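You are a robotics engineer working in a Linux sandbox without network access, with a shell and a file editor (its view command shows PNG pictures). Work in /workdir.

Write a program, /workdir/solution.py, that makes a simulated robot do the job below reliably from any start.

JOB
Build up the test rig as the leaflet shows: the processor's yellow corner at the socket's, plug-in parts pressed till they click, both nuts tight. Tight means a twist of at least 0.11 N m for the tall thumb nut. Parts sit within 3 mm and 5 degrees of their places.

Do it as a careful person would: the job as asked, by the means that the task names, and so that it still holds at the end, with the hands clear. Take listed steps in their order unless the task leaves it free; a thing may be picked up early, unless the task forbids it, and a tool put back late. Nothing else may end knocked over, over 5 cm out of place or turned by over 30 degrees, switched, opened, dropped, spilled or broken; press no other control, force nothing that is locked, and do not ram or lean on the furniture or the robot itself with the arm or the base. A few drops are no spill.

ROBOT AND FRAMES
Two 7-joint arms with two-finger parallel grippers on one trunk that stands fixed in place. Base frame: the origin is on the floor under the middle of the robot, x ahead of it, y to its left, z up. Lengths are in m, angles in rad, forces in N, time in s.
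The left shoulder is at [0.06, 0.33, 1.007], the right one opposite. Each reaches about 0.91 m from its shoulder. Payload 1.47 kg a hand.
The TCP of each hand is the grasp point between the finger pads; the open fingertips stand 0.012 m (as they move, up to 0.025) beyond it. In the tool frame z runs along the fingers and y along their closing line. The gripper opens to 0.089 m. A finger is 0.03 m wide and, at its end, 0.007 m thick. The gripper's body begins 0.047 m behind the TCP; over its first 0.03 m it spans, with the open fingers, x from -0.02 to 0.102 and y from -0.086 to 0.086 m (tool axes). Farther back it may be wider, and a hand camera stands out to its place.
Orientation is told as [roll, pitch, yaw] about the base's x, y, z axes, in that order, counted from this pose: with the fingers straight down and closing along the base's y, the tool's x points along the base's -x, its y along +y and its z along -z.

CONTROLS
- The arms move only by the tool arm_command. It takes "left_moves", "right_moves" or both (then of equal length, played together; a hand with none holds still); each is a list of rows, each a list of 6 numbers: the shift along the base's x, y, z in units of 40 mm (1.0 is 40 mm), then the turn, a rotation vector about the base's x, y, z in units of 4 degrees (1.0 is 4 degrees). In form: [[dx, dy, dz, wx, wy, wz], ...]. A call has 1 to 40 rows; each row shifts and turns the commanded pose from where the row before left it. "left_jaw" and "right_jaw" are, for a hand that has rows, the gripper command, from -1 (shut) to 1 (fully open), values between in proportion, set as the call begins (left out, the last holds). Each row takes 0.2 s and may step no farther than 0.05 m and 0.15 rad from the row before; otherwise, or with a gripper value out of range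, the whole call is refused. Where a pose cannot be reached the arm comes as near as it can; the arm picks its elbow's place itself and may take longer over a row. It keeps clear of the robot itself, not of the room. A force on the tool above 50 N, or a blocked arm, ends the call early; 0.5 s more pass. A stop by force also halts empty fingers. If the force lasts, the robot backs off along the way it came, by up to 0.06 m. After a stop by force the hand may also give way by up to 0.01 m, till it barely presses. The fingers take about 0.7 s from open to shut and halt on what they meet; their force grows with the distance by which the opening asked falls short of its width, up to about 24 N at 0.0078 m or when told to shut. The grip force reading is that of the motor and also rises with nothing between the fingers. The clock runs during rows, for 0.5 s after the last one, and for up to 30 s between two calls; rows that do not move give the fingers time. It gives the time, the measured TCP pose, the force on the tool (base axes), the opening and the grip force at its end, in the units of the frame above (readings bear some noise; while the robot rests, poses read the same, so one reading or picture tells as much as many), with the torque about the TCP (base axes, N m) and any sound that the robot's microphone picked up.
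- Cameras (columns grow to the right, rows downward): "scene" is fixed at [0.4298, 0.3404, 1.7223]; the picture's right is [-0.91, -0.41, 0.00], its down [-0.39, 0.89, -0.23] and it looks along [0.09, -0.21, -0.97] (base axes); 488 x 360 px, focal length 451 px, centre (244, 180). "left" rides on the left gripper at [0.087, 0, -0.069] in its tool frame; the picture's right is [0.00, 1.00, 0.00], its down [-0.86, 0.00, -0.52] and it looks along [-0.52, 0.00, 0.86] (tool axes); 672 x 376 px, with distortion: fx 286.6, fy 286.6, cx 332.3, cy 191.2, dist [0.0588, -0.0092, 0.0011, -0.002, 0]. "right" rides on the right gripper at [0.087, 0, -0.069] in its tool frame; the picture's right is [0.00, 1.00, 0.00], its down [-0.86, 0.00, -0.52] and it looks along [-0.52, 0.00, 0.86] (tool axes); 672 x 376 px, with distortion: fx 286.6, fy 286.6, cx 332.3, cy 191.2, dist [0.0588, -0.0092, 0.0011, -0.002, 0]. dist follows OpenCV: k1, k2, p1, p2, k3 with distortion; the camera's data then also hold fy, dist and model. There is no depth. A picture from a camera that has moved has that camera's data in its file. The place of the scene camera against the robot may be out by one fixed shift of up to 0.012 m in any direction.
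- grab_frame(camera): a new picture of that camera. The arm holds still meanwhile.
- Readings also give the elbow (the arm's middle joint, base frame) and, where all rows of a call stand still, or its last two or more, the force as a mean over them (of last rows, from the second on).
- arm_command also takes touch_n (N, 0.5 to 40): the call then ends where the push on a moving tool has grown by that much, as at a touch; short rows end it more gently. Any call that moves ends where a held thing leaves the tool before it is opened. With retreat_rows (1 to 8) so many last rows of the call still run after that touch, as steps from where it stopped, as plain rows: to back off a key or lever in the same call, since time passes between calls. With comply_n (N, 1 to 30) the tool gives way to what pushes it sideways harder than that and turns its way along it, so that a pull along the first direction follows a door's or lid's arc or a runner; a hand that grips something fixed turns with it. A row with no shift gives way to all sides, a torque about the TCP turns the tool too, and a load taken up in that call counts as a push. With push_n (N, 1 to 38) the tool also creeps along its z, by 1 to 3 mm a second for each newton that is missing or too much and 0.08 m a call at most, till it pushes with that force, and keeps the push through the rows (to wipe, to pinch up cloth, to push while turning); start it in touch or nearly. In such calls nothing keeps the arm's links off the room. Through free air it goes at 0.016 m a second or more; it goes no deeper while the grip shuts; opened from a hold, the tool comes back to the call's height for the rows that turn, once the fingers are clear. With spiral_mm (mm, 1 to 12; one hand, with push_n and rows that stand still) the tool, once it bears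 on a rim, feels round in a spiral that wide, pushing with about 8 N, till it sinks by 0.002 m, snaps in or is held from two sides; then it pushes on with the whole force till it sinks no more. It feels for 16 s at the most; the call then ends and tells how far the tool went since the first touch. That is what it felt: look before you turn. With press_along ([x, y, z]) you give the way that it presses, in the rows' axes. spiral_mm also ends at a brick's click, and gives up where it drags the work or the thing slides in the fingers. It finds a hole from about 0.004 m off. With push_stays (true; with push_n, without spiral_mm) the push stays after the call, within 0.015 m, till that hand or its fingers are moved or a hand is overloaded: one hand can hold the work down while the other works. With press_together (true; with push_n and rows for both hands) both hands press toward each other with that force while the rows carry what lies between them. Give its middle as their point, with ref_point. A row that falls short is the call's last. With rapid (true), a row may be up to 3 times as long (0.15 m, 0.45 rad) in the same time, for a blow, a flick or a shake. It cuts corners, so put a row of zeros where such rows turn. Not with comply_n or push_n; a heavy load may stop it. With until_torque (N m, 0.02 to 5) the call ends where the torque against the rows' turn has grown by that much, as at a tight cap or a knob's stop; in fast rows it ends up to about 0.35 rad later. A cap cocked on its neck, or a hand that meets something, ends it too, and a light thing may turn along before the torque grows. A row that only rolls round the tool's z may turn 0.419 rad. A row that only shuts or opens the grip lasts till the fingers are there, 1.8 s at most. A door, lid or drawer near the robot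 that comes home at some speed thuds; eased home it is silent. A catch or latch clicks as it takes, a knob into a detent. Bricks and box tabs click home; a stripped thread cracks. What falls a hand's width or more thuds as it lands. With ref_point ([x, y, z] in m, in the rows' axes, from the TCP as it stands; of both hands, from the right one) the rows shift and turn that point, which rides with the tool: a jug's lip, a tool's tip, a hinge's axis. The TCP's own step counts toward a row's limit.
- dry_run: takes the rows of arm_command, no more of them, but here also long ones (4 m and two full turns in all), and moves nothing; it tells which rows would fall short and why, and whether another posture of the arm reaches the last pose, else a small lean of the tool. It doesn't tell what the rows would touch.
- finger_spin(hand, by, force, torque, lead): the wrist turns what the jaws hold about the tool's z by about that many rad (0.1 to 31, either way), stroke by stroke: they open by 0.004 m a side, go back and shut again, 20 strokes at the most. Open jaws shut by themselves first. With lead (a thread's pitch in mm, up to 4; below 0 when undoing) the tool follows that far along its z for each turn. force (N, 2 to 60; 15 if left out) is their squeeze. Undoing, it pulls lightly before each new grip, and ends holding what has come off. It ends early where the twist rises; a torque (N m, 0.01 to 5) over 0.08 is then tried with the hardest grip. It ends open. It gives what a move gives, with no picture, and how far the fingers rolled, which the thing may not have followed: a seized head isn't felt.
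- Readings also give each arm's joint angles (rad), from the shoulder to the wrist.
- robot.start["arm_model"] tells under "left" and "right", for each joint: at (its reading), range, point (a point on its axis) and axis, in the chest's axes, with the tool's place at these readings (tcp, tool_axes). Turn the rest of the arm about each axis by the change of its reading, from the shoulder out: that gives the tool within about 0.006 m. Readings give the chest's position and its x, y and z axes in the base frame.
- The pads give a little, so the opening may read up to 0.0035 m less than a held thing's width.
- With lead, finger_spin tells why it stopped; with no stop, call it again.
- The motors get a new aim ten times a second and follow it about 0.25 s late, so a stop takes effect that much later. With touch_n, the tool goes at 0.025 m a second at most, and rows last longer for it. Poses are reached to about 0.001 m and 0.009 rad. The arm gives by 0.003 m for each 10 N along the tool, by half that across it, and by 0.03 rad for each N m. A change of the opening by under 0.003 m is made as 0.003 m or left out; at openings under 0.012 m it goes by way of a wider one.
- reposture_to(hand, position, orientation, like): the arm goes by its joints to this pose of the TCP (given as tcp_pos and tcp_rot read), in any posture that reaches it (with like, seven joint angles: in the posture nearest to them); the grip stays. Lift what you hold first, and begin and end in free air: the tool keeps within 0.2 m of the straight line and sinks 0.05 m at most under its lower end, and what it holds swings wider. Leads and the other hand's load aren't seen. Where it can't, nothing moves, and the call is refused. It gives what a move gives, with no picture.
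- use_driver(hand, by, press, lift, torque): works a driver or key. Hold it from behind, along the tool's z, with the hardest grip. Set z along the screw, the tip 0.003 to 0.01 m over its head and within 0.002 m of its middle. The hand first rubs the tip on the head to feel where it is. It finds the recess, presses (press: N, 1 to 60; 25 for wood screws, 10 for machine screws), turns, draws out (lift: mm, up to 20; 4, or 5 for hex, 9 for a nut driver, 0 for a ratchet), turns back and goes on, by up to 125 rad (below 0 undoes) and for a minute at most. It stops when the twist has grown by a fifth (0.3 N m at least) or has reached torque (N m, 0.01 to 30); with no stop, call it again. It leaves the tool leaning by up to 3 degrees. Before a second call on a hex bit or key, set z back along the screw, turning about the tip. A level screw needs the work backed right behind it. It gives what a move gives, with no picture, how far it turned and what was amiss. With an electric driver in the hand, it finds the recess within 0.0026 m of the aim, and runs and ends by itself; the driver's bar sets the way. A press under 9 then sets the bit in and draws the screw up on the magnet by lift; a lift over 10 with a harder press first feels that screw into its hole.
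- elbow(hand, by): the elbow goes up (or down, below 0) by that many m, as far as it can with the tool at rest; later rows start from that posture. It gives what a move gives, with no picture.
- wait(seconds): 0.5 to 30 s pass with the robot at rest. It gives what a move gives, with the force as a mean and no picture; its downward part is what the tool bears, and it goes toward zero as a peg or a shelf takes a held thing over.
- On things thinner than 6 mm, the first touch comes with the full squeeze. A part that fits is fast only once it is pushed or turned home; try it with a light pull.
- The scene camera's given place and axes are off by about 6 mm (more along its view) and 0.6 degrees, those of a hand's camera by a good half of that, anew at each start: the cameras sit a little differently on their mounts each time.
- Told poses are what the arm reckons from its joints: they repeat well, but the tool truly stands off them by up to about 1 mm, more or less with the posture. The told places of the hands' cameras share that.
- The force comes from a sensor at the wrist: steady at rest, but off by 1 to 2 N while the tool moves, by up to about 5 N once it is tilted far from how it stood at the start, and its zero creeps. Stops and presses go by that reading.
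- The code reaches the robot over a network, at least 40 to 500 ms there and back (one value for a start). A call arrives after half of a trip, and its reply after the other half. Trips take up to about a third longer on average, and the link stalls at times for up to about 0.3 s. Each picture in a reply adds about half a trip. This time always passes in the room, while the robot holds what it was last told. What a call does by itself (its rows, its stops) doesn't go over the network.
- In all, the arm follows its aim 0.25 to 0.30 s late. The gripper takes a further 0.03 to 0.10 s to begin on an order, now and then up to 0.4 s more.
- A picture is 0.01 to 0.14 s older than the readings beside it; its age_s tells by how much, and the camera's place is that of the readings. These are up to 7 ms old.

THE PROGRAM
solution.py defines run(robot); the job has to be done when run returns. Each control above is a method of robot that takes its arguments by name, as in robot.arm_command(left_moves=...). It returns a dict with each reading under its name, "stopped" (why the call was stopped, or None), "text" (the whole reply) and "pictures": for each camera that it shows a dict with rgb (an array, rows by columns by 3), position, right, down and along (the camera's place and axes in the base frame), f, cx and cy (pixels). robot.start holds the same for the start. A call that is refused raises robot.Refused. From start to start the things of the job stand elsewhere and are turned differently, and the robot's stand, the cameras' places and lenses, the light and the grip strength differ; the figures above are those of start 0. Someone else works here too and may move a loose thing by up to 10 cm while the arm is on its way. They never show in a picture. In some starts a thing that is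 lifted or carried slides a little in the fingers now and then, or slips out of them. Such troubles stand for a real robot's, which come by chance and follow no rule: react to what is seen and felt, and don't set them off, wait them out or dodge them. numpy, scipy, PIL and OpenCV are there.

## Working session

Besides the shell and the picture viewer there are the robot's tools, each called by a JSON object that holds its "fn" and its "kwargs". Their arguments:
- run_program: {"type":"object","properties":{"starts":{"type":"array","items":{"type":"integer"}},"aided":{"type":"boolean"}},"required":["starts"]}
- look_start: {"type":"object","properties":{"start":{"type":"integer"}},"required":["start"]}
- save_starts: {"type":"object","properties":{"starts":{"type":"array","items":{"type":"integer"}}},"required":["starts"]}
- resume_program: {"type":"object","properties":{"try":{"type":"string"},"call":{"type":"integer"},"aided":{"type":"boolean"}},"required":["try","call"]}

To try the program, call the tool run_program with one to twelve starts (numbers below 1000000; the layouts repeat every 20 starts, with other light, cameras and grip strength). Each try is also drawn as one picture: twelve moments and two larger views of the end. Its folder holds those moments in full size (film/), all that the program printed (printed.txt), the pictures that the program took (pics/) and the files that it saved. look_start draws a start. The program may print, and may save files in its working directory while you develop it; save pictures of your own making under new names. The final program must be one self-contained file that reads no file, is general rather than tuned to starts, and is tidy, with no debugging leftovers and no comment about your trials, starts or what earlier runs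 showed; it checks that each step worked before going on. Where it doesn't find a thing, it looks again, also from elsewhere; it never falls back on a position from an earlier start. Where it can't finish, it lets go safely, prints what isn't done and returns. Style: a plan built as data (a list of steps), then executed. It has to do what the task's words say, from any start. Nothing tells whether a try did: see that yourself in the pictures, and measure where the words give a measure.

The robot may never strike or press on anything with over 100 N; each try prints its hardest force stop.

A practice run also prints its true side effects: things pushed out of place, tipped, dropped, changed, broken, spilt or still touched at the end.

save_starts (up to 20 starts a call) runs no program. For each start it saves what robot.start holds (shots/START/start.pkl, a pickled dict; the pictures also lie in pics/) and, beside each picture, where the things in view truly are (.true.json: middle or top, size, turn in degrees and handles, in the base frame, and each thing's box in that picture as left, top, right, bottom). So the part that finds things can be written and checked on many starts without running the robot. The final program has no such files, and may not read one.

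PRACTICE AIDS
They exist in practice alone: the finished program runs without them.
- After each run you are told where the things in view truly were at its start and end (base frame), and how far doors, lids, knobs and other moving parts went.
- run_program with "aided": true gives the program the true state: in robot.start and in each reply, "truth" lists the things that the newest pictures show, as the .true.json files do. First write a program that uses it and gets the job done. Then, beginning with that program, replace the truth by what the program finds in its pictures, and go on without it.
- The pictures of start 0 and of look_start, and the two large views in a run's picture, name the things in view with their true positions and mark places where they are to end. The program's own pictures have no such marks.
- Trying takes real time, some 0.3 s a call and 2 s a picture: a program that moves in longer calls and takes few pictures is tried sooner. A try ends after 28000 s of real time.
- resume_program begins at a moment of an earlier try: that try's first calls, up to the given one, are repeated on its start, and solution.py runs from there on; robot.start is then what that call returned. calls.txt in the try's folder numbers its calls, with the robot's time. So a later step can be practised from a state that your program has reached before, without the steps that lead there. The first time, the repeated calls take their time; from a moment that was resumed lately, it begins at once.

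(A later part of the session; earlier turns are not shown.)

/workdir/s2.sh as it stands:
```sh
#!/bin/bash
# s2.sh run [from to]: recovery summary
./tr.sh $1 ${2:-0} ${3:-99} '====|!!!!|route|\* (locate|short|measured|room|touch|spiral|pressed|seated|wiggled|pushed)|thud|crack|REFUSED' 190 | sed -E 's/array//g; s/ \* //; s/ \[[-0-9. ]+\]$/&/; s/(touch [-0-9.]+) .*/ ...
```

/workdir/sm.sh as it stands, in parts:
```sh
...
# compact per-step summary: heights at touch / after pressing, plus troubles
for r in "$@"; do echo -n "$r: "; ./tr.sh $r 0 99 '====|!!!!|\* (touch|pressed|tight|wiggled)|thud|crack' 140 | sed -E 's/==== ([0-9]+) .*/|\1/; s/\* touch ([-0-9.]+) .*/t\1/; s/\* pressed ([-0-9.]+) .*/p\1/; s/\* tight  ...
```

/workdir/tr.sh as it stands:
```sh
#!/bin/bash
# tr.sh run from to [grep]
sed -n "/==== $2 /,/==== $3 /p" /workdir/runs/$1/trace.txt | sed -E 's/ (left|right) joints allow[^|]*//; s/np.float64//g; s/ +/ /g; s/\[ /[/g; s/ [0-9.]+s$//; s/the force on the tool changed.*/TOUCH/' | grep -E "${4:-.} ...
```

{"fn": "run_program", "kwargs": {"starts": [24,25,26,27,28,29,30,31,32,33,34,35]}}

```text
start 24: the program ran to its end; ended at 1054 s after 494 calls; force stops 0; side effects: none; picture: runs/017_start24/film.png
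truly, at the start (base frame, m): test rig middle [0.597, 0.076, 0.76], turned -89.0 degrees; test processor middle [0.505, -0.103, 0.76], turned -87.0 degrees; processor cooler middle [0.653, -0.112, 0.752], turned 114.0 degrees; memory module middle [0.63, 0.301, 0.765], turned -179.0 degrees; memory module middle [0.672, 0.302, 0.765], turned -179.0 degrees; graphics card middle [0.764, 0.304, 0.783], turned -89.0 degrees; network card middle [0.711, 0.336, 0.778], turned -89.0 degrees; flash drive middle [0.718, 0.256, 0.788], turned -89.0 degrees; round beeper middle [0.529, 0.342, 0.758], turned -89.0 degrees; start module middle [0.531, 0.262, 0.759], turned -89.0 degrees; code display middle [0.577, 0.343, 0.765], turned -89.0 degrees; clock module middle [0.579, 0.263, 0.765], turned -89.0 degrees; square heat sink middle [0.811, -0.179, 0.747], turned -59.0 degrees; long heat sink middle [0.784, 0.124, 0.746], turned -164.0 degrees; tall thumb nut middle [0.488, -0.155, 0.764], turned 93.0 degrees; tall thumb nut middle [0.528, -0.19, 0.764], turned 93.0 degrees
truly, at the end (base frame, m): test rig middle [0.597, 0.075, 0.76], turned -89.0 degrees; processor cooler middle [0.56, 0.087, 0.779], turned 91.0 degrees; memory module middle [0.568, -0.009, 0.778], turned -89.0 degrees; memory module middle [0.568, 0.013, 0.778], turned -89.0 degrees; graphics card middle [0.691, 0.089, 0.796], turned -89.0 degrees; network card middle [0.651, 0.126, 0.791], turned -89.0 degrees; flash drive middle [0.664, 0.003, 0.801], turned -89.0 degrees; code display middle [0.499, 0.077, 0.778], turned -90.0 degrees; clock module middle [0.499, 0.038, 0.778], turned -90.0 degrees; square heat sink middle [0.652, 0.054, 0.767], turned -89.0 degrees; long heat sink middle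 [0.612, 0.088, 0.769], turned -89.0 degrees; tall thumb nut middle [0.56, 0.129, 0.787], turned -19.0 degrees; tall thumb nut middle [0.561, 0.045, 0.787], turned -69.0 degrees; cooler fan middle [0.56, 0.087, 0.794], turned -179.0 degrees; card holder middle [0.648, 0.301, 0.748], turned -89.0 degrees
cpu 134

start 25: the program ran to its end; ended at 1157 s after 497 calls; force stops 0; side effects: none; picture: runs/017_start25/film.png
truly, at the start (base frame, m): test rig middle [0.546, -0.032, 0.76], turned -89.0 degrees; test processor middle [0.443, -0.204, 0.76], turned -93.0 degrees; processor cooler middle [0.535, -0.218, 0.752], turned -91.0 degrees; memory module middle [0.567, 0.181, 0.765], turned 176.0 degrees; memory module middle [0.609, 0.178, 0.765], turned 176.0 degrees; graphics card middle [0.701, 0.172, 0.783], turned -94.0 degrees; network card middle [0.651, 0.209, 0.778], turned -94.0 degrees; flash drive middle [0.65, 0.129, 0.788], turned -94.0 degrees; round beeper middle [0.47, 0.23, 0.758], turned -94.0 degrees; start module middle [0.464, 0.151, 0.759], turned -94.0 degrees; code display middle [0.517, 0.227, 0.765], turned -94.0 degrees; clock module middle [0.513, 0.148, 0.765], turned -94.0 degrees; square heat sink middle [0.702, -0.016, 0.747], turned -15.0 degrees; long heat sink middle [0.715, -0.196, 0.746], turned 51.0 degrees; tall thumb nut middle [0.421, -0.253, 0.764], turned 87.0 degrees; tall thumb nut middle [0.457, -0.291, 0.764], turned 87.0 degrees
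truly, at the end (base frame, m): test rig middle [0.546, -0.032, 0.76], turned -89.0 degrees; processor cooler middle [0.511, -0.021, 0.779], turned 91.0 degrees; memory module middle [0.517, -0.117, 0.778], turned -90.0 degrees; memory module middle [0.517, -0.095, 0.778], turned -89.0 degrees; graphics card middle [0.641, -0.019, 0.796], turned -89.0 degrees; network card middle [0.601, 0.018, 0.791], turned -90.0 degrees; flash drive middle [0.613, -0.105, 0.801], turned -90.0 degrees; round beeper middle [0.449, 0.039, 0.771], turned -89.0 degrees; start module middle [0.45, 0.005, 0.771], turned 90.0 degrees; code display middle [0.448, -0.03, 0.778], turned -90.0 degrees; clock module middle [0.449, -0.069, 0.778], turned -89.0 degrees; square heat sink middle [0.601, -0.054, 0.767], turned -89.0 degrees; long heat sink middle [0.561, -0.02, 0.769], turned 91.0 degrees; tall thumb nut middle [0.51, 0.021, 0.787], turned -113.0 degrees; tall thumb nut middle [0.511, -0.063, 0.787], turned 67.0 degrees; cooler fan middle [0.511, -0.021, 0.794], turned 0.0 degrees
cpu 121

start 26: the program ran to its end; ended at 1432 s after 584 calls; force stops 0; side effects: none; picture: runs/017_start26/film.png
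truly, at the start (base frame, m): test rig middle [0.6, -0.083, 0.76], turned -89.0 degrees; test processor middle [0.42, -0.196, 0.76], turned -88.0 degrees; processor cooler middle [0.52, -0.292, 0.752], turned -98.0 degrees; memory module middle [0.581, 0.143, 0.765], turned 179.0 degrees; memory module middle [0.623, 0.142, 0.765], turned 179.0 degrees; graphics card middle [0.715, 0.14, 0.783], turned -91.0 degrees; network card middle [0.664, 0.174, 0.778], turned -91.0 degrees; flash drive middle [0.667, 0.094, 0.788], turned -91.0 degrees; round beeper middle [0.482, 0.188, 0.758], turned -91.0 degrees; start module middle [0.48, 0.108, 0.759], turned -91.0 degrees; code display middle [0.53, 0.187, 0.765], turned -91.0 degrees; clock module middle [0.528, 0.107, 0.765], turned -91.0 degrees; square heat sink middle [0.729, -0.315, 0.747], turned -70.0 degrees; long heat sink middle [0.732, -0.259, 0.746], turned 153.0 degrees; tall thumb nut middle [0.402, -0.248, 0.764], turned 92.0 degrees; tall thumb nut middle [0.441, -0.282, 0.764], turned 92.0 degrees
truly, at the end (base frame, m): test rig middle [0.6, -0.083, 0.76], turned -89.0 degrees; processor cooler middle [0.564, -0.072, 0.779], turned -89.0 degrees; memory module middle [0.572, -0.167, 0.778], turned -89.0 degrees; memory module middle [0.571, -0.145, 0.778], turned -89.0 degrees; graphics card middle [0.695, -0.069, 0.796], turned -89.0 degrees; network card middle [0.655, -0.032, 0.791], turned -90.0 degrees; flash drive middle [0.667, -0.155, 0.801], turned -89.0 degrees; round beeper middle [0.503, -0.012, 0.771], turned -89.0 degrees; start module middle [0.504, -0.046, 0.771], turned -90.0 degrees; code display middle [0.502, -0.081, 0.778], turned -89.0 degrees; clock module middle [0.503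, -0.121, 0.778], turned -89.0 degrees; square heat sink middle [0.656, -0.104, 0.767], turned -89.0 degrees; long heat sink middle [0.615, -0.071, 0.769], turned -89.0 degrees; tall thumb nut middle [0.564, -0.029, 0.787], turned -137.0 degrees; tall thumb nut middle [0.565, -0.113, 0.787], turned -73.0 degrees; cooler fan middle [0.564, -0.072, 0.794], turned 91.0 degrees
first thumb nut: it is not in its seat
cpu 170

start 27: the program ran to its end; ended at 1159 s after 516 calls; force stops 0; side effects: none; picture: runs/017_start27/film.png
truly, at the start (base frame, m): test rig middle [0.587, 0.063, 0.76], turned -90.0 degrees; test processor middle [0.458, -0.098, 0.76], turned -82.0 degrees; processor cooler middle [0.584, -0.136, 0.752], turned -84.0 degrees; memory module middle [0.633, 0.282, 0.765], turned -174.0 degrees; memory module middle [0.675, 0.286, 0.765], turned -174.0 degrees; graphics card middle [0.767, 0.296, 0.783], turned -84.0 degrees; network card middle [0.711, 0.324, 0.778], turned -84.0 degrees; flash drive middle [0.724, 0.244, 0.788], turned -84.0 degrees; round beeper middle [0.529, 0.314, 0.758], turned -84.0 degrees; start module middle [0.537, 0.235, 0.759], turned -84.0 degrees; code display middle [0.576, 0.319, 0.765], turned -84.0 degrees; clock module middle [0.585, 0.24, 0.765], turned -84.0 degrees; square heat sink middle [0.789, -0.042, 0.747], turned 94.0 degrees; long heat sink middle [0.733, -0.155, 0.746], turned 5.0 degrees; tall thumb nut middle [0.445, -0.152, 0.764], turned 98.0 degrees; tall thumb nut middle [0.487, -0.182, 0.764], turned 97.0 degrees
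truly, at the end (base frame, m): test rig middle [0.587, 0.062, 0.76], turned -90.0 degrees; processor cooler middle [0.551, 0.074, 0.779], turned -90.0 degrees; memory module middle [0.557, -0.022, 0.778], turned -90.0 degrees; memory module middle [0.557, 0.0, 0.778], turned -90.0 degrees; graphics card middle [0.681, 0.075, 0.796], turned -90.0 degrees; network card middle [0.642, 0.112, 0.791], turned -90.0 degrees; flash drive middle [0.653, -0.01, 0.801], turned -90.0 degrees; round beeper middle [0.491, 0.134, 0.771], turned -90.0 degrees; start module middle [0.491, 0.1, 0.771], turned -90.0 degrees; code display middle [0.489, 0.065, 0.778], turned -90.0 degrees; clock module middle [0.49, 0.026, 0.778], turned -90.0 degrees; square heat sink middle [0.642, 0.041, 0.767], turned 90.0 degrees; long heat sink middle [0.602, 0.074, 0.769], turned 90.0 degrees; tall thumb nut middle [0.551, 0.116, 0.787], turned -74.0 degrees; tall thumb nut middle [0.551, 0.032, 0.787], turned -23.0 degrees; cooler fan middle [0.551, 0.074, 0.794], turned 0.0 degrees
square heat sink: the square heat sink is not where it was
cpu 108

start 28: the program ran to its end; ended at 1427 s after 611 calls; force stops 0; side effects: none; picture: runs/017_start28/film.png
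truly, at the start (base frame, m): test rig middle [0.42, -0.032, 0.76], turned -89.0 degrees; test processor middle [0.329, -0.199, 0.76], turned -100.0 degrees; processor cooler middle [0.451, -0.222, 0.752], turned -18.0 degrees; memory module middle [0.408, 0.191, 0.765], turned 177.0 degrees; memory module middle [0.45, 0.189, 0.765], turned 177.0 degrees; graphics card middle [0.542, 0.185, 0.783], turned -93.0 degrees; network card middle [0.492, 0.221, 0.778], turned -93.0 degrees; flash drive middle [0.492, 0.14, 0.788], turned -93.0 degrees; clock module middle [0.354, 0.157, 0.765], turned -93.0 degrees; square heat sink middle [0.575, -0.203, 0.747], turned -124.0 degrees; long heat sink middle [0.583, -0.019, 0.746], turned 95.0 degrees; tall thumb nut middle [0.3, -0.246, 0.764], turned 80.0 degrees; tall thumb nut middle [0.331, -0.288, 0.764], turned 80.0 degrees; cooler fan middle [0.575, -0.271, 0.746], turned 70.0 degrees; card holder middle [0.428, 0.19, 0.748], turned -93.0 degrees; front panel middle [0.712, 0.385, 0.803], turned -90.0 degrees
truly, at the end (base frame, m): test rig middle [0.419, -0.032, 0.76], turned -89.0 degrees; processor cooler middle [0.383, -0.021, 0.779], turned 91.0 degrees; memory module middle [0.391, -0.117, 0.778], turned -89.0 degrees; memory module middle [0.39, -0.095, 0.778], turned -89.0 degrees; graphics card middle [0.513, -0.019, 0.796], turned -90.0 degrees; network card middle [0.473, 0.018, 0.791], turned -88.0 degrees; flash drive middle [0.486, -0.104, 0.801], turned -89.0 degrees; round beeper middle [0.322, 0.038, 0.771], turned 91.0 degrees; start module middle [0.322, 0.004, 0.771], turned 90.0 degrees; code display middle [0.321, -0.031, 0.778], turned -89.0 degrees; clock module middle [0.322,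 -0.07, 0.778], turned -89.0 degrees; square heat sink middle [0.474, -0.053, 0.767], turned -178.0 degrees; long heat sink middle [0.434, -0.02, 0.769], turned 91.0 degrees; tall thumb nut middle [0.382, 0.021, 0.787], turned 117.0 degrees; tall thumb nut middle [0.384, -0.063, 0.787], turned 159.0 degrees; cooler fan middle [0.383, -0.021, 0.794], turned -179.0 degrees
network card: it slipped out of the fingers
network card: the fingers did not close on it
flash drive: it is not in its place
cpu 215

start 29: the program ran to its end; ended at 1537 s after 670 calls; force stops 0; side effects: none; picture: runs/017_start29/film.png
truly, at the start (base frame, m): test rig middle [0.417, 0.07, 0.76], turned -91.0 degrees; test processor middle [0.283, -0.087, 0.76], turned -90.0 degrees; processor cooler middle [0.392, -0.155, 0.752], turned -93.0 degrees; memory module middle [0.43, 0.286, 0.765], turned -177.0 degrees; memory module middle [0.472, 0.288, 0.765], turned -177.0 degrees; graphics card middle [0.564, 0.293, 0.783], turned -87.0 degrees; network card middle [0.51, 0.324, 0.778], turned -87.0 degrees; flash drive middle [0.519, 0.244, 0.788], turned -87.0 degrees; round beeper middle [0.328, 0.324, 0.758], turned -87.0 degrees; start module middle [0.332, 0.244, 0.759], turned -87.0 degrees; code display middle [0.375, 0.326, 0.765], turned -87.0 degrees; clock module middle [0.38, 0.246, 0.765], turned -87.0 degrees; square heat sink middle [0.258, 0.045, 0.747], turned 30.0 degrees; long heat sink middle [0.365, -0.071, 0.746], turned 16.0 degrees; tall thumb nut middle [0.263, -0.138, 0.764], turned 90.0 degrees; tall thumb nut middle [0.301, -0.174, 0.764], turned 90.0 degrees
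truly, at the end (base frame, m): test rig middle [0.416, 0.07, 0.76], turned -91.0 degrees; processor cooler middle [0.381, 0.083, 0.779], turned -91.0 degrees; memory module middle [0.385, -0.013, 0.778], turned -91.0 degrees; memory module middle [0.385, 0.009, 0.778], turned -91.0 degrees; graphics card middle [0.511, 0.081, 0.796], turned -91.0 degrees; network card middle [0.472, 0.119, 0.791], turned -91.0 degrees; flash drive middle [0.481, -0.003, 0.801], turned -91.0 degrees; round beeper middle [0.321, 0.144, 0.771], turned 90.0 degrees; start module middle [0.321, 0.11, 0.771], turned 89.0 degrees; code display middle [0.318, 0.075, 0.778], turned -91.0 degrees; clock module middle [0.318, 0.036, 0.778], turned -91.0 degrees; square heat sink middle [0.471, 0.048, 0.767], turned 90.0 degrees; long heat sink middle [0.431, 0.082, 0.769], turned -91.0 degrees; tall thumb nut middle [0.381, 0.125, 0.787], turned 66.0 degrees; tall thumb nut middle [0.38, 0.041, 0.787], turned 112.0 degrees; cooler fan middle [0.381, 0.083, 0.794], turned 179.0 degrees
processor: it slipped out of the fingers
start module: it slipped out of the fingers
start module: it did not click home
start module: it did not click home
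cpu 175

start 30: the program ran to its end; ended at 1151 s after 543 calls; force stops 0; side effects: none; picture: runs/017_start30/film.png
truly, at the start (base frame, m): test rig middle [0.549, -0.035, 0.76], turned -89.0 degrees; test processor middle [0.372, -0.196, 0.76], turned -86.0 degrees; processor cooler middle [0.481, -0.234, 0.752], turned 97.0 degrees; memory module middle [0.495, 0.177, 0.765], turned -180.0 degrees; memory module middle [0.537, 0.177, 0.765], turned -180.0 degrees; graphics card middle [0.629, 0.177, 0.783], turned -90.0 degrees; network card middle [0.577, 0.211, 0.778], turned -90.0 degrees; flash drive middle [0.582, 0.13, 0.788], turned -90.0 degrees; round beeper middle [0.395, 0.22, 0.758], turned -90.0 degrees; start module middle [0.395, 0.14, 0.759], turned -90.0 degrees; code display middle [0.443, 0.22, 0.765], turned -90.0 degrees; clock module middle [0.443, 0.14, 0.765], turned -90.0 degrees; square heat sink middle [0.563, -0.221, 0.747], turned -16.0 degrees; long heat sink middle [0.732, -0.26, 0.746], turned -79.0 degrees; tall thumb nut middle [0.356, -0.248, 0.764], turned 94.0 degrees; tall thumb nut middle [0.397, -0.282, 0.764], turned 94.0 degrees
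truly, at the end (base frame, m): test rig middle [0.548, -0.036, 0.76], turned -89.0 degrees; processor cooler middle [0.513, -0.023, 0.779], turned 91.0 degrees; memory module middle [0.52, -0.12, 0.778], turned -89.0 degrees; memory module middle [0.519, -0.098, 0.778], turned -89.0 degrees; graphics card middle [0.643, -0.022, 0.796], turned -90.0 degrees; network card middle [0.603, 0.015, 0.791], turned -89.0 degrees; flash drive middle [0.615, -0.108, 0.801], turned -90.0 degrees; square heat sink middle [0.604, -0.057, 0.767], turned -89.0 degrees; long heat sink middle [0.563, -0.023, 0.769], turned 91.0 degrees; processor holder middle [0.375, -0.234, 0.749], turned -86.0 degrees; server lid middle [0.65, 0.385, 0.754], turned 0.0 degrees; card holder middle [0.514, 0.177, 0.748], turned -90.0 degrees
flash drive: it slipped out of the fingers
cpu 139

start 31: the program ran to its end; ended at 351 s after 226 calls; force stops 0; side effects: rig nut0 is still touched; picture: runs/017_start31/film.png
truly, at the start (base frame, m): test rig middle [0.381, -0.03, 0.76], turned -93.0 degrees; test processor middle [0.275, -0.207, 0.76], turned -90.0 degrees; processor cooler middle [0.36, -0.214, 0.752], turned -89.0 degrees; memory module middle [0.36, 0.183, 0.765], turned -178.0 degrees; memory module middle [0.402, 0.184, 0.765], turned -178.0 degrees; graphics card middle [0.494, 0.188, 0.783], turned -88.0 degrees; network card middle [0.441, 0.219, 0.778], turned -88.0 degrees; flash drive middle [0.448, 0.139, 0.788], turned -88.0 degrees; round beeper middle [0.258, 0.222, 0.758], turned -88.0 degrees; start module middle [0.261, 0.142, 0.759], turned -88.0 degrees; code display middle [0.306, 0.224, 0.765], turned -88.0 degrees; clock module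 middle [0.309, 0.144, 0.765], turned -88.0 degrees; square heat sink middle [0.538, -0.195, 0.747], turned 85.0 degrees; long heat sink middle [0.419, -0.288, 0.746], turned 95.0 degrees; tall thumb nut middle [0.255, -0.258, 0.764], turned 90.0 degrees; tall thumb nut middle [0.293, -0.294, 0.764], turned 90.0 degrees
truly, at the end (base frame, m): test rig middle [0.381, -0.03, 0.76], turned -93.0 degrees; processor cooler middle [0.346, -0.015, 0.779], turned 87.0 degrees; memory module middle [0.402, 0.184, 0.765], turned -178.0 degrees; graphics card middle [0.494, 0.188, 0.783], turned -88.0 degrees; network card middle [0.441, 0.219, 0.778], turned -88.0 degrees; flash drive middle [0.448, 0.139, 0.788], turned -88.0 degrees; square heat sink middle [0.434, -0.055, 0.767], turned 87.0 degrees; long heat sink middle [0.396, -0.019, 0.769], turned -93.0 degrees; tall thumb nut middle [0.256, -0.259, 0.859], turned 90.0 degrees; tall thumb nut middle [0.294, -0.294, 0.764], turned 90.0 degrees; cooler fan middle [0.476, -0.222, 0.746], turned -79.0 degrees; processor holder middle [0.275, -0.245, 0.749], turned -90.0 degrees
first thumb nut: the left arm fell short
first thumb nut: the left arm fell short
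first thumb nut: the left arm fell short
first thumb nut: the left arm fell short
first thumb nut: the left arm fell short
first thumb nut: the left arm fell short
first thumb nut: the left arm fell short
first thumb nut: the left arm fell short
first thumb nut: the left arm fell short
first thumb nut: the left arm fell short
first thumb nut: the left arm fell short
first thumb nut: the left arm fell short
first thumb nut: the left arm fell short
first thumb nut: the left arm fell short
Stopped at the first thumb nut: 14 attempts failed. Not done: first thumb nut, second thumb nut, fan, first memory module, second memory module, clock module, code display, start module, beeper, graphics card, network card, flash drive.
The hands could not be taken away: the left arm fell short.
cpu 57

start 32: the program ran to its end; ended at 1097 s after 496 calls; force stops 0; side effects: none; picture: runs/017_start32/film.png
truly, at the start (base frame, m): test rig middle [0.565, 0.015, 0.76], turned -90.0 degrees; test processor middle [0.433, -0.137, 0.76], turned -90.0 degrees; processor cooler middle [0.626, -0.184, 0.752], turned 137.0 degrees; memory module middle [0.506, 0.231, 0.765], turned -173.0 degrees; memory module middle [0.548, 0.235, 0.765], turned -173.0 degrees; graphics card middle [0.639, 0.246, 0.783], turned -83.0 degrees; network card middle [0.584, 0.273, 0.778], turned -83.0 degrees; flash drive middle [0.598, 0.194, 0.788], turned -83.0 degrees; round beeper middle [0.402, 0.262, 0.758], turned -83.0 degrees; start module middle [0.411, 0.182, 0.759], turned -83.0 degrees; code display middle [0.449, 0.267, 0.765], turned -83.0 degrees; clock module middle [0.459, 0.188, 0.765], turned -83.0 degrees; square heat sink middle [0.734, -0.026,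 0.747], turned 148.0 degrees; long heat sink middle [0.521, -0.159, 0.746], turned 47.0 degrees; tall thumb nut middle [0.413, -0.188, 0.764], turned 90.0 degrees; tall thumb nut middle [0.451, -0.224, 0.764], turned 90.0 degrees
truly, at the end (base frame, m): test rig middle [0.565, 0.015, 0.76], turned -90.0 degrees; processor cooler middle [0.529, 0.028, 0.779], turned -90.0 degrees; memory module middle [0.535, -0.069, 0.778], turned -90.0 degrees; memory module middle [0.535, -0.047, 0.778], turned -90.0 degrees; graphics card middle [0.659, 0.027, 0.796], turned -90.0 degrees; network card middle [0.62, 0.065, 0.791], turned -90.0 degrees; flash drive middle [0.631, -0.058, 0.801], turned -90.0 degrees; round beeper middle [0.469, 0.087, 0.771], turned -90.0 degrees; start module middle [0.468, 0.053, 0.771], turned -90.0 degrees; code display middle [0.467, 0.018, 0.778], turned -90.0 degrees; clock module middle [0.467, -0.021, 0.778], turned -90.0 degrees; square heat sink middle [0.62, -0.007, 0.767], turned -180.0 degrees; long heat sink middle [0.58, 0.027, 0.769], turned 90.0 degrees; tall thumb nut middle [0.529, 0.069, 0.787], turned -155.0 degrees; tall thumb nut middle [0.529, -0.015, 0.787], turned -154.0 degrees; cooler fan middle [0.529, 0.028, 0.794], turned -90.0 degrees
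cpu 108

start 33: the program ran to its end; ended at 1221 s after 546 calls; force stops 0; side effects: none; picture: runs/017_start33/film.png
truly, at the start (base frame, m): test rig middle [0.515, 0.115, 0.76], turned -90.0 degrees; test processor middle [0.428, -0.059, 0.76], turned -94.0 degrees; processor cooler middle [0.344, 0.06, 0.752], turned 102.0 degrees; memory module middle [0.512, 0.339, 0.765], turned 176.0 degrees; memory module middle [0.554, 0.336, 0.765], turned 176.0 degrees; graphics card middle [0.646, 0.329, 0.783], turned -94.0 degrees; network card middle [0.596, 0.366, 0.778], turned -94.0 degrees; flash drive middle [0.595, 0.285, 0.788], turned -94.0 degrees; round beeper middle [0.415, 0.389, 0.758], turned -94.0 degrees; start module middle [0.409, 0.309, 0.759], turned -94.0 degrees; code display middle [0.463, 0.386, 0.765], turned -94.0 degrees; clock module middle [0.457, 0.306, 0.765], turned -94.0 degrees; square heat sink middle [0.583, -0.155, 0.747], turned -151.0 degrees; long heat sink middle [0.683, -0.045, 0.746], turned -152.0 degrees; tall thumb nut middle [0.405, -0.108, 0.764], turned 86.0 degrees; tall thumb nut middle [0.44, -0.147, 0.764], turned 86.0 degrees
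truly, at the end (base frame, m): test rig middle [0.515, 0.115, 0.76], turned -90.0 degrees; processor cooler middle [0.479, 0.127, 0.779], turned -90.0 degrees; memory module middle [0.485, 0.031, 0.778], turned -90.0 degrees; memory module middle [0.485, 0.053, 0.778], turned -90.0 degrees; graphics card middle [0.609, 0.127, 0.796], turned -90.0 degrees; network card middle [0.57, 0.165, 0.791], turned -90.0 degrees; flash drive middle [0.581, 0.042, 0.801], turned -90.0 degrees; round beeper middle [0.419, 0.188, 0.771], turned -90.0 degrees; start module middle [0.419, 0.154, 0.771], turned -90.0 degrees; code display middle [0.417, 0.119, 0.778], turned -90.0 degrees; clock module middle [0.417, 0.08, 0.778], turned -90.0 degrees; square heat sink middle [0.57, 0.093, 0.767], turned 90.0 degrees; long heat sink middle [0.53, 0.127, 0.769], turned -90.0 degrees; tall thumb nut middle [0.479, 0.169, 0.787], turned -116.0 degrees; tall thumb nut middle [0.479, 0.085, 0.787], turned -7.0 degrees; cooler fan middle [0.479, 0.127, 0.794], turned 90.0 degrees
second thumb nut: it slipped out of the fingers
cpu 143

start 34: the program ran to its end; ended at 1103 s after 523 calls; force stops 0; side effects: none; picture: runs/017_start34/film.png
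truly, at the start (base frame, m): test rig middle [0.563, -0.041, 0.76], turned -94.0 degrees; test processor middle [0.354, -0.126, 0.76], turned -89.0 degrees; processor cooler middle [0.485, -0.224, 0.752], turned -96.0 degrees; memory module middle [0.501, 0.187, 0.765], turned 174.0 degrees; memory module middle [0.543, 0.183, 0.765], turned 174.0 degrees; graphics card middle [0.635, 0.172, 0.783], turned -96.0 degrees; network card middle [0.586, 0.212, 0.778], turned -96.0 degrees; flash drive middle [0.582, 0.131, 0.788], turned -96.0 degrees; round beeper middle [0.407, 0.241, 0.758], turned -96.0 degrees; start module middle [0.398, 0.162, 0.759], turned -96.0 degrees; code display middle [0.454, 0.236, 0.765], turned -96.0 degrees; clock module middle [0.445, 0.157, 0.765], turned -96.0 degrees; square heat sink middle [0.379, -0.055, 0.747], turned 127.0 degrees; long heat sink middle [0.647, -0.262, 0.746], turned 110.0 degrees; tall thumb nut middle [0.335, -0.177, 0.764], turned 91.0 degrees; tall thumb nut middle [0.373, -0.213, 0.764], turned 91.0 degrees
truly, at the end (base frame, m): test rig middle [0.562, -0.041, 0.76], turned -94.0 degrees; processor cooler middle [0.527, -0.028, 0.779], turned -93.0 degrees; memory module middle [0.527, -0.123, 0.778], turned -94.0 degrees; memory module middle [0.529, -0.101, 0.778], turned -94.0 degrees; graphics card middle [0.658, -0.035, 0.796], turned -94.0 degrees; network card middle [0.62, 0.005, 0.791], turned -94.0 degrees; flash drive middle [0.624, -0.118, 0.801], turned -94.0 degrees; round beeper middle [0.471, 0.037, 0.771], turned 87.0 degrees; start module middle [0.469, 0.003, 0.771], turned 86.0 degrees; code display middle [0.465, -0.032, 0.778], turned -94.0 degrees; clock module middle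 [0.463, -0.071, 0.778], turned -94.0 degrees; square heat sink middle [0.616, -0.066, 0.767], turned 87.0 degrees; long heat sink middle [0.578, -0.03, 0.769], turned -94.0 degrees; tall thumb nut middle [0.53, 0.015, 0.787], turned -74.0 degrees; tall thumb nut middle [0.525, -0.069, 0.787], turned 108.0 degrees; cooler fan middle [0.527, -0.028, 0.794], turned -93.0 degrees
cooler: the cooler is not where it was
cpu 122

start 35: the program ran to its end; ended at 1108 s after 510 calls; force stops 0; side effects: none; picture: runs/017_start35/film.png
truly, at the start (base frame, m): test rig middle [0.565, 0.015, 0.76], turned -90.0 degrees; test processor middle [0.438, -0.156, 0.76], turned -91.0 degrees; processor cooler middle [0.546, -0.172, 0.752], turned 59.0 degrees; memory module middle [0.503, 0.238, 0.765], turned 178.0 degrees; memory module middle [0.545, 0.236, 0.765], turned 178.0 degrees; graphics card middle [0.637, 0.232, 0.783], turned -92.0 degrees; network card middle [0.586, 0.268, 0.778], turned -92.0 degrees; flash drive middle [0.588, 0.187, 0.788], turned -92.0 degrees; round beeper middle [0.405, 0.285, 0.758], turned -92.0 degrees; start module middle [0.401, 0.205, 0.759], turned -92.0 degrees; code display middle [0.453, 0.283, 0.765], turned -92.0 degrees; clock module middle [0.45, 0.203, 0.765], turned -92.0 degrees; square heat sink middle [0.769, -0.202, 0.747], turned 161.0 degrees; long heat sink middle [0.701, -0.175, 0.746], turned -24.0 degrees; tall thumb nut middle [0.417, -0.207, 0.764], turned 89.0 degrees; tall thumb nut middle [0.454, -0.244, 0.764], turned 89.0 degrees
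truly, at the end (base frame, m): test rig middle [0.565, 0.015, 0.76], turned -90.0 degrees; processor cooler middle [0.529, 0.028, 0.779], turned 91.0 degrees; memory module middle [0.535, -0.069, 0.778], turned -90.0 degrees; memory module middle [0.535, -0.047, 0.778], turned -90.0 degrees; graphics card middle [0.659, 0.028, 0.796], turned -90.0 degrees; network card middle [0.62, 0.065, 0.791], turned -90.0 degrees; flash drive middle [0.631, -0.058, 0.801], turned -90.0 degrees; round beeper middle [0.469, 0.087, 0.771], turned 91.0 degrees; start module middle [0.469, 0.053, 0.771], turned 89.0 degrees; code display middle [0.467, 0.018, 0.778], turned -90.0 degrees; clock module middle [0.467, -0.021, 0.778], turned -90.0 degrees; square heat sink middle [0.62, -0.007, 0.767], turned 180.0 degrees; long heat sink middle [0.58, 0.027, 0.769], turned 90.0 degrees; tall thumb nut middle [0.529, 0.069, 0.787], turned -66.0 degrees; tall thumb nut middle [0.529, -0.015, 0.787], turned -95.0 degrees; cooler fan middle [0.529, 0.028, 0.794], turned 90.0 degrees
cpu 106
```

```bash
cd /workdir; ./tr.sh 017_start31 4 5 '.' 260 | head -50; ./s2.sh 017_start26 4 5; ./s2.sh 017_start28 14 16;  ./s2.sh 017_start29 11 12
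```

```text
==== 4 first thumb nut (call 172)
 route take install ('l', (2.7), 'w17.8/31.8', '', 'slant', 0, 0, array([0., 0., 49.]), array([0., 0., -1.]))
173 294s repo r [329.5 -480.5 1000.5] F [0. -0.2 0.5] w 20.3 
174 298s repo l [254.1 -257.1 875.1] F [0.8 -0.1 -0.6] w 29.6 
175 300s arm_ l {'left_jaw': -0.28} [254.2 -257.2 875.6] F [0.6 0. -0.7] w 32.8 
176 pic left
 fit#68 track tray q0.77 n575 [0.39 -0.47 -0.79 -0.26 0.28 0.38]
 fit#69 sight first thumb nut q0.95 n146 [0.55 0.19 -0. 0. 0.01 -0.01]
177 303s arm_ l {'touch_n': 5} [255.8 -257.9 820.8] F [0.4 -0.1 -0.5] w 32.8 
178 pic left
 fit#70 track tray q0.74 n397 [0.75 0.46 -1.94 0.06 0.15 0.41]
 fit#71 sight first thumb nut q0.94 n151 [0.19 -0.03 0. -0.01 0.01 0.19]
179 304s arm_ l {'touch_n': 5} [256.6 -258.1 808.5] F [0.4 -0.1 -0.4] w 32.8 
180 pic left
 fit#72 track tray q0.72 n389 [-0.07 -0.12 -1.82 0.05 0.06 -0.23]
 fit#73 sight first thumb nut q0.92 n153 [0.13 -0.03 0. -0.01 0.01 0.15]
181 306s arm_ l {'touch_n': 3.0} [256.6 -258.4 794.9] F [0. -0.4 -0.2] w 32.8 
 * short 0.04
182 306s arm_ l {'left_jaw': -1.0} [256.5 -258.3 794.9] F [0.1 0. -0.4] w 18.0 
183 308s arm_ l [256.7 -258.6 804.5] F [0.4 -0.2 -1. ] w 18.0 
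 * lifted [0.4 0.2 -0.8]
184 310s arm_ l [257. -258.6 890.3] F [0.5 -0.1 -0.8] w 18.0 left hand out of reach, approached as far as the arm can: row 4 (row 4: the arm would meet the other arm; short by 0.009 m and 0.0 rad)
185 311s arm_ l [256.9 -258.6 890.1] F [0.4 0. -0.5] w 18.0 left hand out of reach, approached as far as the arm can: row 1 (row 1: the arm would meet the other arm; short by 0.008 m and 0.0 rad)
!!!! first thumb nut: the left arm fell short
186 311s arm_ l {'left_jaw': -1.0} [257. -258.6 890.1] F [0.3 0.1 -0.7] w 18.0 
 route install ('l', (0.9), 'w18.0/26.0', '', 'slant', 0, 0, array([0., 0., 49.]), array([0., 0., -1.]))
187 312s arm_ l [257. -258.6 890.1] F [0.1 0. -0.6] w 18.0 left hand out of reach, approached as far as the arm can: row 1 (row 1: the arm would meet the other arm; short by 0.009 m and 0.0 rad)
188 313s arm_ l [257. -258.6 890.1] F [0.4 0.1 -0.6] w 18.0 left hand out of reach, approached as far as the arm can: row 1 (row 1: the arm would meet the other arm; short by 0.009 m and 0.0 rad)
!!!! first thumb nut: the left arm fell short
189 314s arm_ l {'left_jaw': -1.0} [257. -258.6 890.1] F [0.2 0.1 -0.6] w 18.0 
 route install ('l', (0.9), 'w18.0/26.0', '', 'slant', 0, 0, array([0., 0., 49.]), array([0., 0., -1.]))
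190 315s arm_ l [256.9 -258.6 890.1] F [0.4 0. -0.7] w 18.0 left hand out of reach, approached as far as the arm can: row 1 (row 1: the arm would meet the other arm; short by 0.009 m and 0.0 rad)
191 316s arm_ l [257. -258.6 890.1] F [0.2 0. -0.5] w 18.0 left hand out of reach, approached as far as the arm can: row 1 (row 1: the arm would meet the other arm; short by 0.009 m and 0.0 rad)
!!!! first thumb nut: the left arm fell short
192 317s arm_ l {'left_jaw': -1.0} [257. -258.6 890.1] F [0.2 -0.2 -0.8] w 18.0 
 route set_down ('l', (2.0), 'w18.0/26.0', '', 'slant', 0, 0, array([0., 0., 49.]), array([0., 0., -1.]))
193 318s arm_ l [256.9 -258.6 890.1] F [0.3 -0.1 -0.5] w 18.0 left hand out of reach, approached as far as the arm can: row 1 (row 1: the arm would meet the other arm; short by 0.009 m and 0.0 rad)
194 319s arm_ l [257. -258.6 890.1] F [0.4 0. -0.6] w 18.0 left hand out of reach, approached as far as the arm can: row 1 (row 1: the arm would meet the other arm; short by 0.009 m and 0.0 rad)
!!!! first thumb nut: the left arm fell short
195 320s arm_ l {'left_jaw': -1.0} [256.9 -258.6 890.1] F [0.3 -0.1 -0.8] w 18.0 
 route set_down ('l', (2.0), 'w18.0/26.0', '', 'slant', 0, 0, array([0., 0., 49.]), array([0., 0., -1.]))
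196 321s arm_ l [257. -258.6 890.1] F [0.3 -0.1 -0.6] w 18.0 left hand out of reach, approached as far as the arm can: row 1 (row 1: the arm would meet the other arm; short by 0.009 m and 0.0 rad)
197 322s arm_ l [256.9 -258.6 890.1] F [0.4 0. -0.6] w 18.0 left hand out of reach, approached as far as the arm can: row 1 (row 1: the arm would meet the other arm; short by 0.009 m and 0.0 rad)
!!!! first thumb nut: the left arm fell short
198 323s arm_ l {'left_jaw': -1.0} [257. -258.6 890.1] F [0.2 0.1 -0.8] w 18.0 
 route set_down ('l', (2.0), 'w18.0/26.0', '', 'slant', 0, 0, array([0., 0., 49.]), array([0., 0., -1.]))
199 324s arm_ l [257. -258.6 890.1] F [0.5 0. -0.6] w 18.0 left hand out of reach, approached as far as the arm can: row 1 (row 1: the arm would meet the other arm; short by 0.009 m and 0.0 rad)
200 325s arm_ l [257. -258.6 890.1] F [0.2 0.1 -0.7] w 18.0 left hand out of reach, approached as far as the arm can: row 1 (row 1: the arm would meet the other arm; short by 0.009 m and 0.0 rad)
!!!! first thumb nut: the left arm fell short
201 326s arm_ l {'left_jaw': -1.0} [257. -258.6 890.1] F [0.2 0.1 -0.7] w 18.0 

==== 4 first thumb nut (call 167)
 route take install ('r', (2.1), 'w17.8/31.8', '', 'slant', 0, 0, ([0., 0., 49.]), ([0., 0., -1.])) | short 0.6 | touch 6.17 | pressed 3.67
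!!!! first thumb nut: it is not in its seat
locate#81 q0.86 s118587 [585.98 -19.45 772.12] tilt 112
 route take set_down ('l', (7.4), 'w12.6/17.6', '', 'slant', 13, 25, ([0., -25., 4.]), ([-0. , 0.8, 0.6])) | short 0.2
locate#88 q0.92 s134905 [426.52 -71.42 747.24] tilt 84
 route take hand_over install ('l', (5.9), 'w12.5/22.5', '', 'slant', 0, 64, ([2., -20., 4.]), ([-0.1, 1. , -0.1])) ('r', (2.4), 'w17.8/27.8', '', 'slant', 84, 0, ([0., 0., 49 | short 0.34 | measured 0.7 [0.1 -0.11 -0.54 0.33 0.85 0.15] | room 3.4035482 | touch 4.75 | pressed -0.85 | seated 0.91 [0.22 0.02 -0.11 -0.22 -0.2 -2.59]
==== 5 second thumb nut (call 272)

==== 14 network card (call 440)
 route take install ('l', (0.7), 'w2.7/16.7', '', 'slant', 1, 0, ([-1., -10., 44.]), ([0., 0., -1.])) | short 0.02 | heard: thud 
!!!! network card: it slipped out of the fingers
locate#185 q0.73 s219098 [515.58 176.68 754.06] tilt 94
locate#200 q0.71 s941090 [516.01 177.46 753.9 ] tilt 91
 route take hand_over install ('l', (4.7), 'w62.1/72.1', 'g', 'slant', 0, 71, ([15., -3., 29.]), ([-1. , -0.1, 0. ])) ('r', (0.4), 'w2.7/12.7', '', 'slant', 91, 0, ([-1., -10. | short 1.59
!!!! network card: the fingers did not close on it
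locate#207 q0.65 s181691 [555.64 151.89 753.72] tilt 90
locate#222 q0.69 s360707 [555.75 151.83 753.58] tilt 90
 route take hand_over install ('l', (3.3), 'w62.5/72.5', '', 'slant', 6, 70, ([11., -5., 13.]), ([-1., 0., 0.])) ('r', (0.4), 'w2.7/12.7', '', 'slant', 90, 0, ([-1., -10., 44. | short 0.12 | measured 0.63 [-0.84 0.06 0.1 0.03 -1.05 0.97] | room 10.520488 | touch -0.78 | pressed -2.08
==== 15 flash drive (call 554)
 route take install ('l', (1.0), 'w4.6/18.6', '', 'slant', 0, 0, ([0., 0., 79.]), ([0., 0., -1.]))
!!!! flash drive: it is not in its place
locate#243 q0.00 s1 [467.94 158.49 715.14] tilt 179
locate#244 q0.91 s101566 [514.81 132.92 786.79] tilt 3
locate#261 q0.90 s132263 [515.24 133.2 786.74] tilt 2
 route take install ('l', (1.0), 'w4.6/18.6', '', 'slant', 2, 0, ([0., 0., 79.]), ([0., 0., -1.])) | short -0.43 | touch 0.23 | pressed -1.17
!!!! cpu 215

==== 11 start module (call 396)
 route take install ('l', (1.8), 'w13.9/27.9', '', 'slant', 0, 0, ([0., 0., 35.]), ([0., 0., -1.])) | short 0.12
!!!! start module: it slipped out of the fingers
locate#155 q0.89 s11151 [330.94 244.64 757.81] tilt 8
 route take install ('l', (2.8), 'w13.9/27.9', '', 'slant', 7, 5, ([0., 3., 36.]), ([0. , 0.1, -1. ])) | short -0.03 | touch 5.37 | spiral 5.17 | wiggled | wiggled | measured 0.57 [-0.59 -0.5 -1.65 0.5 -1.98 0.5 ]
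!!!! start module: it did not click home
 route install ('l', (0.4), 'w14.0/22.0', '', 'slant', 90, 3, ([-0., 4., 34.]), ([-0. , 0.1, -1. ])) | touch 6.38 | spiral 7.08 | wiggled | wiggled | measured 0.57 [-0.6 -0.22 0.23 2.71 0.57 -0.64]
!!!! start module: it did not click home
 route set_down ('l', (1.7), 'w14.0/22.0', '', 'slant', 90, 0, ([0., 3., 34.]), ([-0.1, 0.1, -1. ]))
locate#182 q0.92 s24219 [585.11 41.15 745.67] tilt 89
locate#197 q0.86 s19424 [585.1 41.43 745.66] tilt 86
 route take hand_over install ('r', (5.1), 'w4.0/14.0', '', 'slant', 0, 66, ([-0., -20., -9.]), ([0. , 1. , -0.1])) ('l', (1.9), 'w13.9/23.9', '', 'slant', 86, 0, ([0., 0., 37 | short 1.9 | measured 0.96 [-1.09 0.38 -2.83 -2.79 -2.82 -0.21] | room 5.065099 | touch 7.07 | spiral -0.63 | pressed -0.63
==== 12 beeper (call 563)
```

View /workdir/runs/017_start31/film.png

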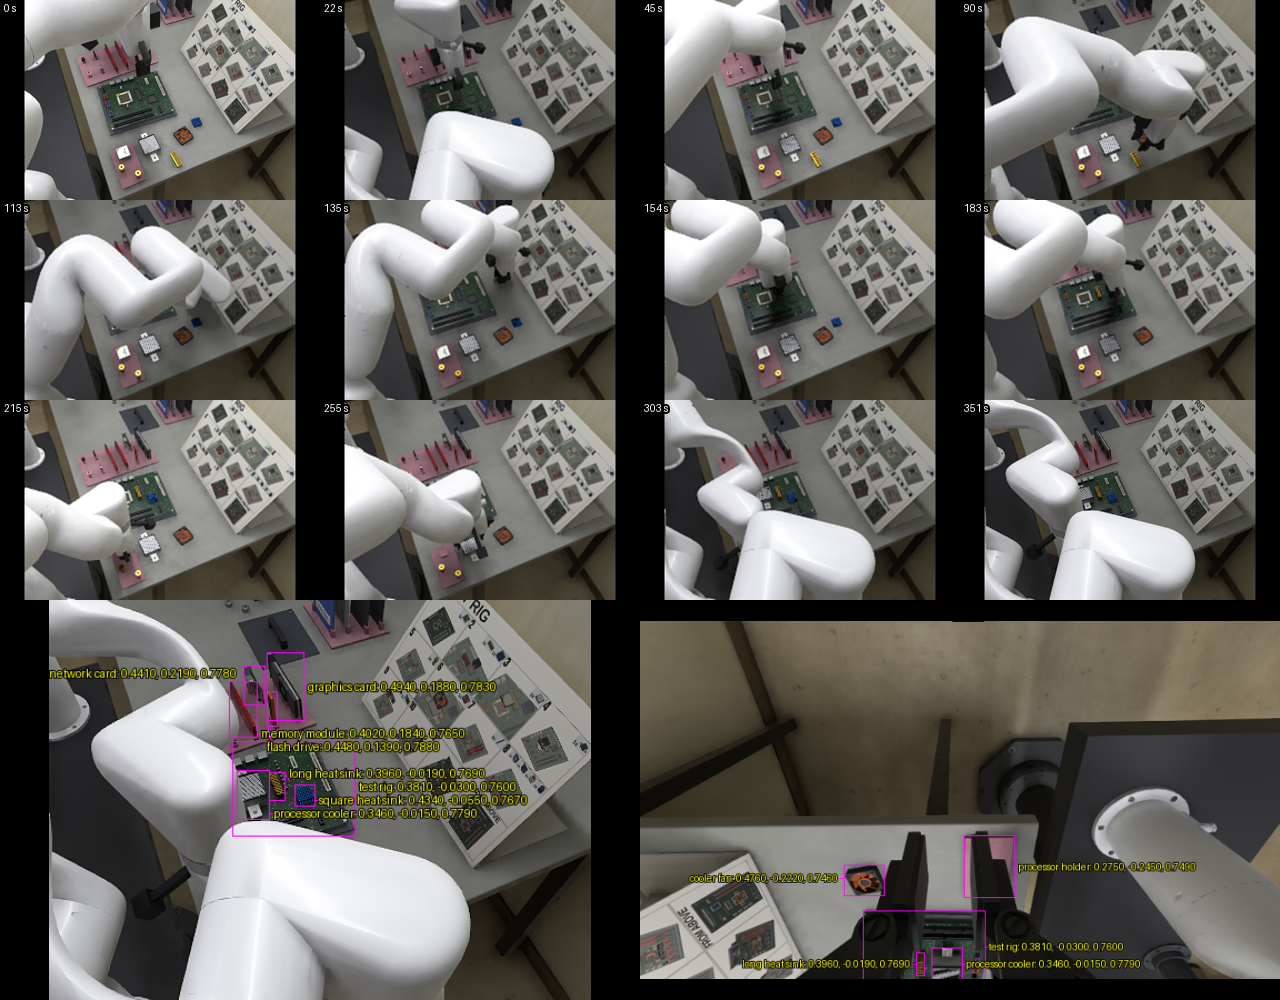

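```bash
cd /workdir; ./tr.sh 017_start26 4 5 '.' 330 | head -36
```

```text
==== 4 first thumb nut (call 167)
 route take install ('r', (2.1), 'w17.8/31.8', '', 'slant', 0, 0, array([0., 0., 49.]), array([0., 0., -1.]))
168 336s repo r [402.6 -247.9 875.1] F [0.1 1.3 0.5] w 20.0 
169 338s arm_ r {'right_jaw': -0.28} [402.7 -247.8 875.1] F [0. 1.1 0.7] w 31.9 
170 pic right
 fit#72 track tray q0.86 n516 [-0.01 0.11 -1.22 0.13 0.16 0.08]
 fit#73 sight first thumb nut q0.86 n148 [0.19 -0.09 0. -0. -0. -0.02]
171 342s arm_ r {'touch_n': 5} [402.5 -247.8 820.1] F [0.5 0.4 0.8] w 31.9 
172 pic right
 fit#74 track tray q0.81 n401 [0.19 0.14 -1.41 0.08 0.19 -0.1 ]
 fit#75 sight first thumb nut q0.80 n151 [0.08 -0.21 0. -0. -0. 0.06]
173 343s arm_ r {'touch_n': 5} [402.7 -247.8 809.5] F [0.4 0.5 0.3] w 31.9 
174 pic right
 fit#76 track tray q0.79 n384 [-0.18 -0.18 -1.31 0.07 0.18 -0.06]
 fit#77 sight first thumb nut q0.80 n153 [0.06 -0.14 0. 0. 0. 0.15]
175 346s arm_ r {'touch_n': 3.0} [403. -247.6 796. ] F [0.3 0.9 0.2] w 31.9 
 * short 0.6
176 347s arm_ r {'right_jaw': -1.0} [403. -247.6 796. ] F [0.2 1.2 0.1] w 18.0 
177 349s arm_ r [402.8 -248. 805.8] F [0.2 0.7 -0.1] w 18.0 
 * lifted [-0.1 -0.2 -0.3]
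178 350s arm_ r [402.8 -247.8 899.2] F [0.5 0.6 0.4] w 18.0 
179 354s repo r [564.3 -29. 899.3] F [0.3 0.9 0.7] w 18.0 
180 pic right
 fit#78 track rig q0.82 n2258 [-0.38 0.42 -0.31 0.01 0.16 0.08]
181 358s arm_ r {'touch_n': 5} [564.7 -28.8 853. ] F [0.2 0.2 -0.1] w 18.0 
182 pic right
 fit#79 track rig q0.80 n2089 [0.04 -0.33 -0.17 0.13 0.02 -0.04]
183 361s arm_ r {'touch_n': 5} [564.8 -29.2 838.3] F [0.4 0.6 0.2] w 18.0 
184 pic right
 fit#80 track rig q0.81 n2027 [0.14 -0.13 -0.17 0.17 0.13 -0. ]
185 362s arm_ r {'touch_n': 3.0} [564.8 -29.9 832.3] F [0. 0.4 0.5] w 18.0 
186 364s arm_ r {'touch_n': 2.5} [564.5 -28.7 826.1] F [-0.1 0.5 0.4] w 18.0 stopped in row 6 (right hand): TOUCH
 * touch 6.17 [-0.1 0.5 0.4]
187 384s fing r {'by': 31, 'force': 15, 'torque': 0.15, 'lead': 0.7} [563.6 -30.9 823.6] F [0.6 0.5 0.7] w 0.0 fingers rolled: 1.92 | strokes: 2 | stopped: the grip shut on nothing
 * pressed 3.67
188 385s arm_ r {'right_jaw': -0.42} [563.6 -30.9 823.6] F [0.3 0.5 0.8] w 26.0 
```

```bash
cd /workdir; for r in runs/017_* runs/014_* runs/010_* runs/015_*; do r=${r#runs/}; echo -n "$r: "; ./tr.sh $r 4 6 '\* (touch|spiral|pressed)|fing ' 400 | sed -E 's/.*fingers rolled: ([-0-9.]+) \| strokes: ([0-9]+)( \| stopped: (.{0,22}))?.*/r\1 \4/; s/\* touch ([-0-9.]+) .*/| t\1/; s/\* pressed /p/; s/\* spiral /s/; s/the twist.*/T/' | tr '\n' ' ' | sed 's/  */ /g'; echo; done; grep -n "NUT\b" -A6 src/d_models.py | head -30; grep -n "stud\|STUD" src/*.py
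```

```text
017_start24:  | t4.42 r18.675 r18.85 r0.942 T p1.62 | t4.84 r20.595 r17.75 T p-0.86 
017_start25:  | t5.07 r20.769 r17.575 T p1.67 | t4.41 r17.802 r18.85 r1.484 T p0.41 
017_start26:  | t6.17 r1.92 the grip shut on nothi p3.67 | t4.75 r17.628 r18.85 r1.449 T p-0.85 | t5.86 r17.802 r18.85 r1.466 T p1.96 
017_start27:  | t4.55 r17.977 r18.85 r1.484 T p1.65 | t5.81 r18.151 r18.85 r1.1 T p0.91 
017_start28:  | t3.64 r16.93 r18.85 r2.827 T p-0.46 | t9.0 s5.1 r20.071 r18.204 T p0.1 
017_start29:  | t4.89 r18.151 r18.85 r1.117 T p-1.61 | t3.94 r19.722 r18.239 T p-0.26 
017_start30:  | t3.08 r17.628 r18.85 r2.164 T p-0.42 | t5.57 r20.071 r18.239 T p-0.53 
017_start31: 
017_start32:  | t4.2 r20.595 r17.575 T p-1.1 | t7.86 s3.76 r20.769 r17.296 T p0.36 
017_start33:  | t4.14 r19.548 r18.343 T p-0.86 | t4.0 r20.42 r17.715 T p0.9 
017_start34:  | t3.2 r17.453 r18.85 r2.147 T p-0.2 | t4.6 r20.071 r18.221 T p0.5 
017_start35:  | t4.18 r20.595 r17.61 T p-0.42 | t9.07 s3.97 r20.769 r17.331 T p-0.03 
014_start20:  | t3.7 r20.263 r16.877 T p-2.5 | t4.94 r17.279 r18.85 r2.147 T p1.34 
014_start21:  | t8.06 s4.56 r19.024 r18.85 r0.768 T p-0.04 | t7.6 s3.8 r18.675 r18.675 r1.082 T p-0.1 
014_start22:  | t6.45 r18.151 r18.85 r3.84 T p1.55 | t9.16 s5.56 r20.595 r17.75 T p1.56 
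014_start23:  | t7.67 s3.97 r18.151 r18.85 r1.466 T p-1.43 | t5.13 r19.897 r18.204 T p-0.17 
010_start10: 
010_start12: 
010_start13:  | t7.66 s3.96 r20.42 r17.523 T | t4.28 r18.85 r19.024 r0.367 T 
010_start14:  | t3.96 r17.453 r18.85 r1.466 T | t5.89 r19.199 r18.85 r0.192 T 
010_start15:  | t3.73 r18.151 r18.85 r1.1 T | t4.27 r17.628 r18.85 r2.129 T 
010_start16:  | t4.13 r17.802 r18.85 r2.147 T | t4.61 r19.024 r18.675 r0.785 T 
010_start17:  | t4.46 r20.42 r17.75 T | t4.55 r19.897 r17.75 T 
010_start18: 
010_start19:  | t4.7 r19.024 r18.85 r0.75 T | t5.57 r17.453 r18.85 r1.449 T 
010_start4: 
010_start6:  | t3.09 r20.071 r18.029 T | t5.51 r17.802 r18.85 r1.484 T 
010_start9:  | t4.11 r19.722 r18.204 T | t8.26 s4.76 r20.595 r17.75 T 
015_start4:  | t4.47 r17.802 r18.85 r1.082 T p0.97 
015_start5: 
015_start6: 
015_start7: 
97:NUT = Shape([disc(0, 0, 12.7, (0, 22.7), (200, 120, 42)), disc(0, 0, 17.8, (22.7, 32.7), (190, 148, 58)),
98-             disc(0, 0, 5.1, (32.7, 32.8), (25, 15, 5), sides=8)], 1.2)
99-FAN = Shape([Prism([(25, -22.2), (25, 22.2), (22.2, 25), (-22.2, 25), (-25, 22.2), (-25, -22.2), (-22.2, -25), (22.2, -25)],
100-                   (0, 11.5), (64, 63, 64)),
101-             disc(0, 0, 20.1, (11.5, 11.6), (195, 120, 82)), disc(0, 0, 16, (11.5, 11.65), (66, 65, 68)),
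102-             *[disc(20.2 * sx, 20.2 * sy, 2.7, (-0.1, 11.6), HOLE, sides=8) for sx, sy in SIGNS],
103-             disc(0, 0, 20.1, (-0.1, 0), (195, 120, 82)),
src/g_plan.py:32:    lead_in: float  # the height over the seat at which it meets its rim, stud or slot
```

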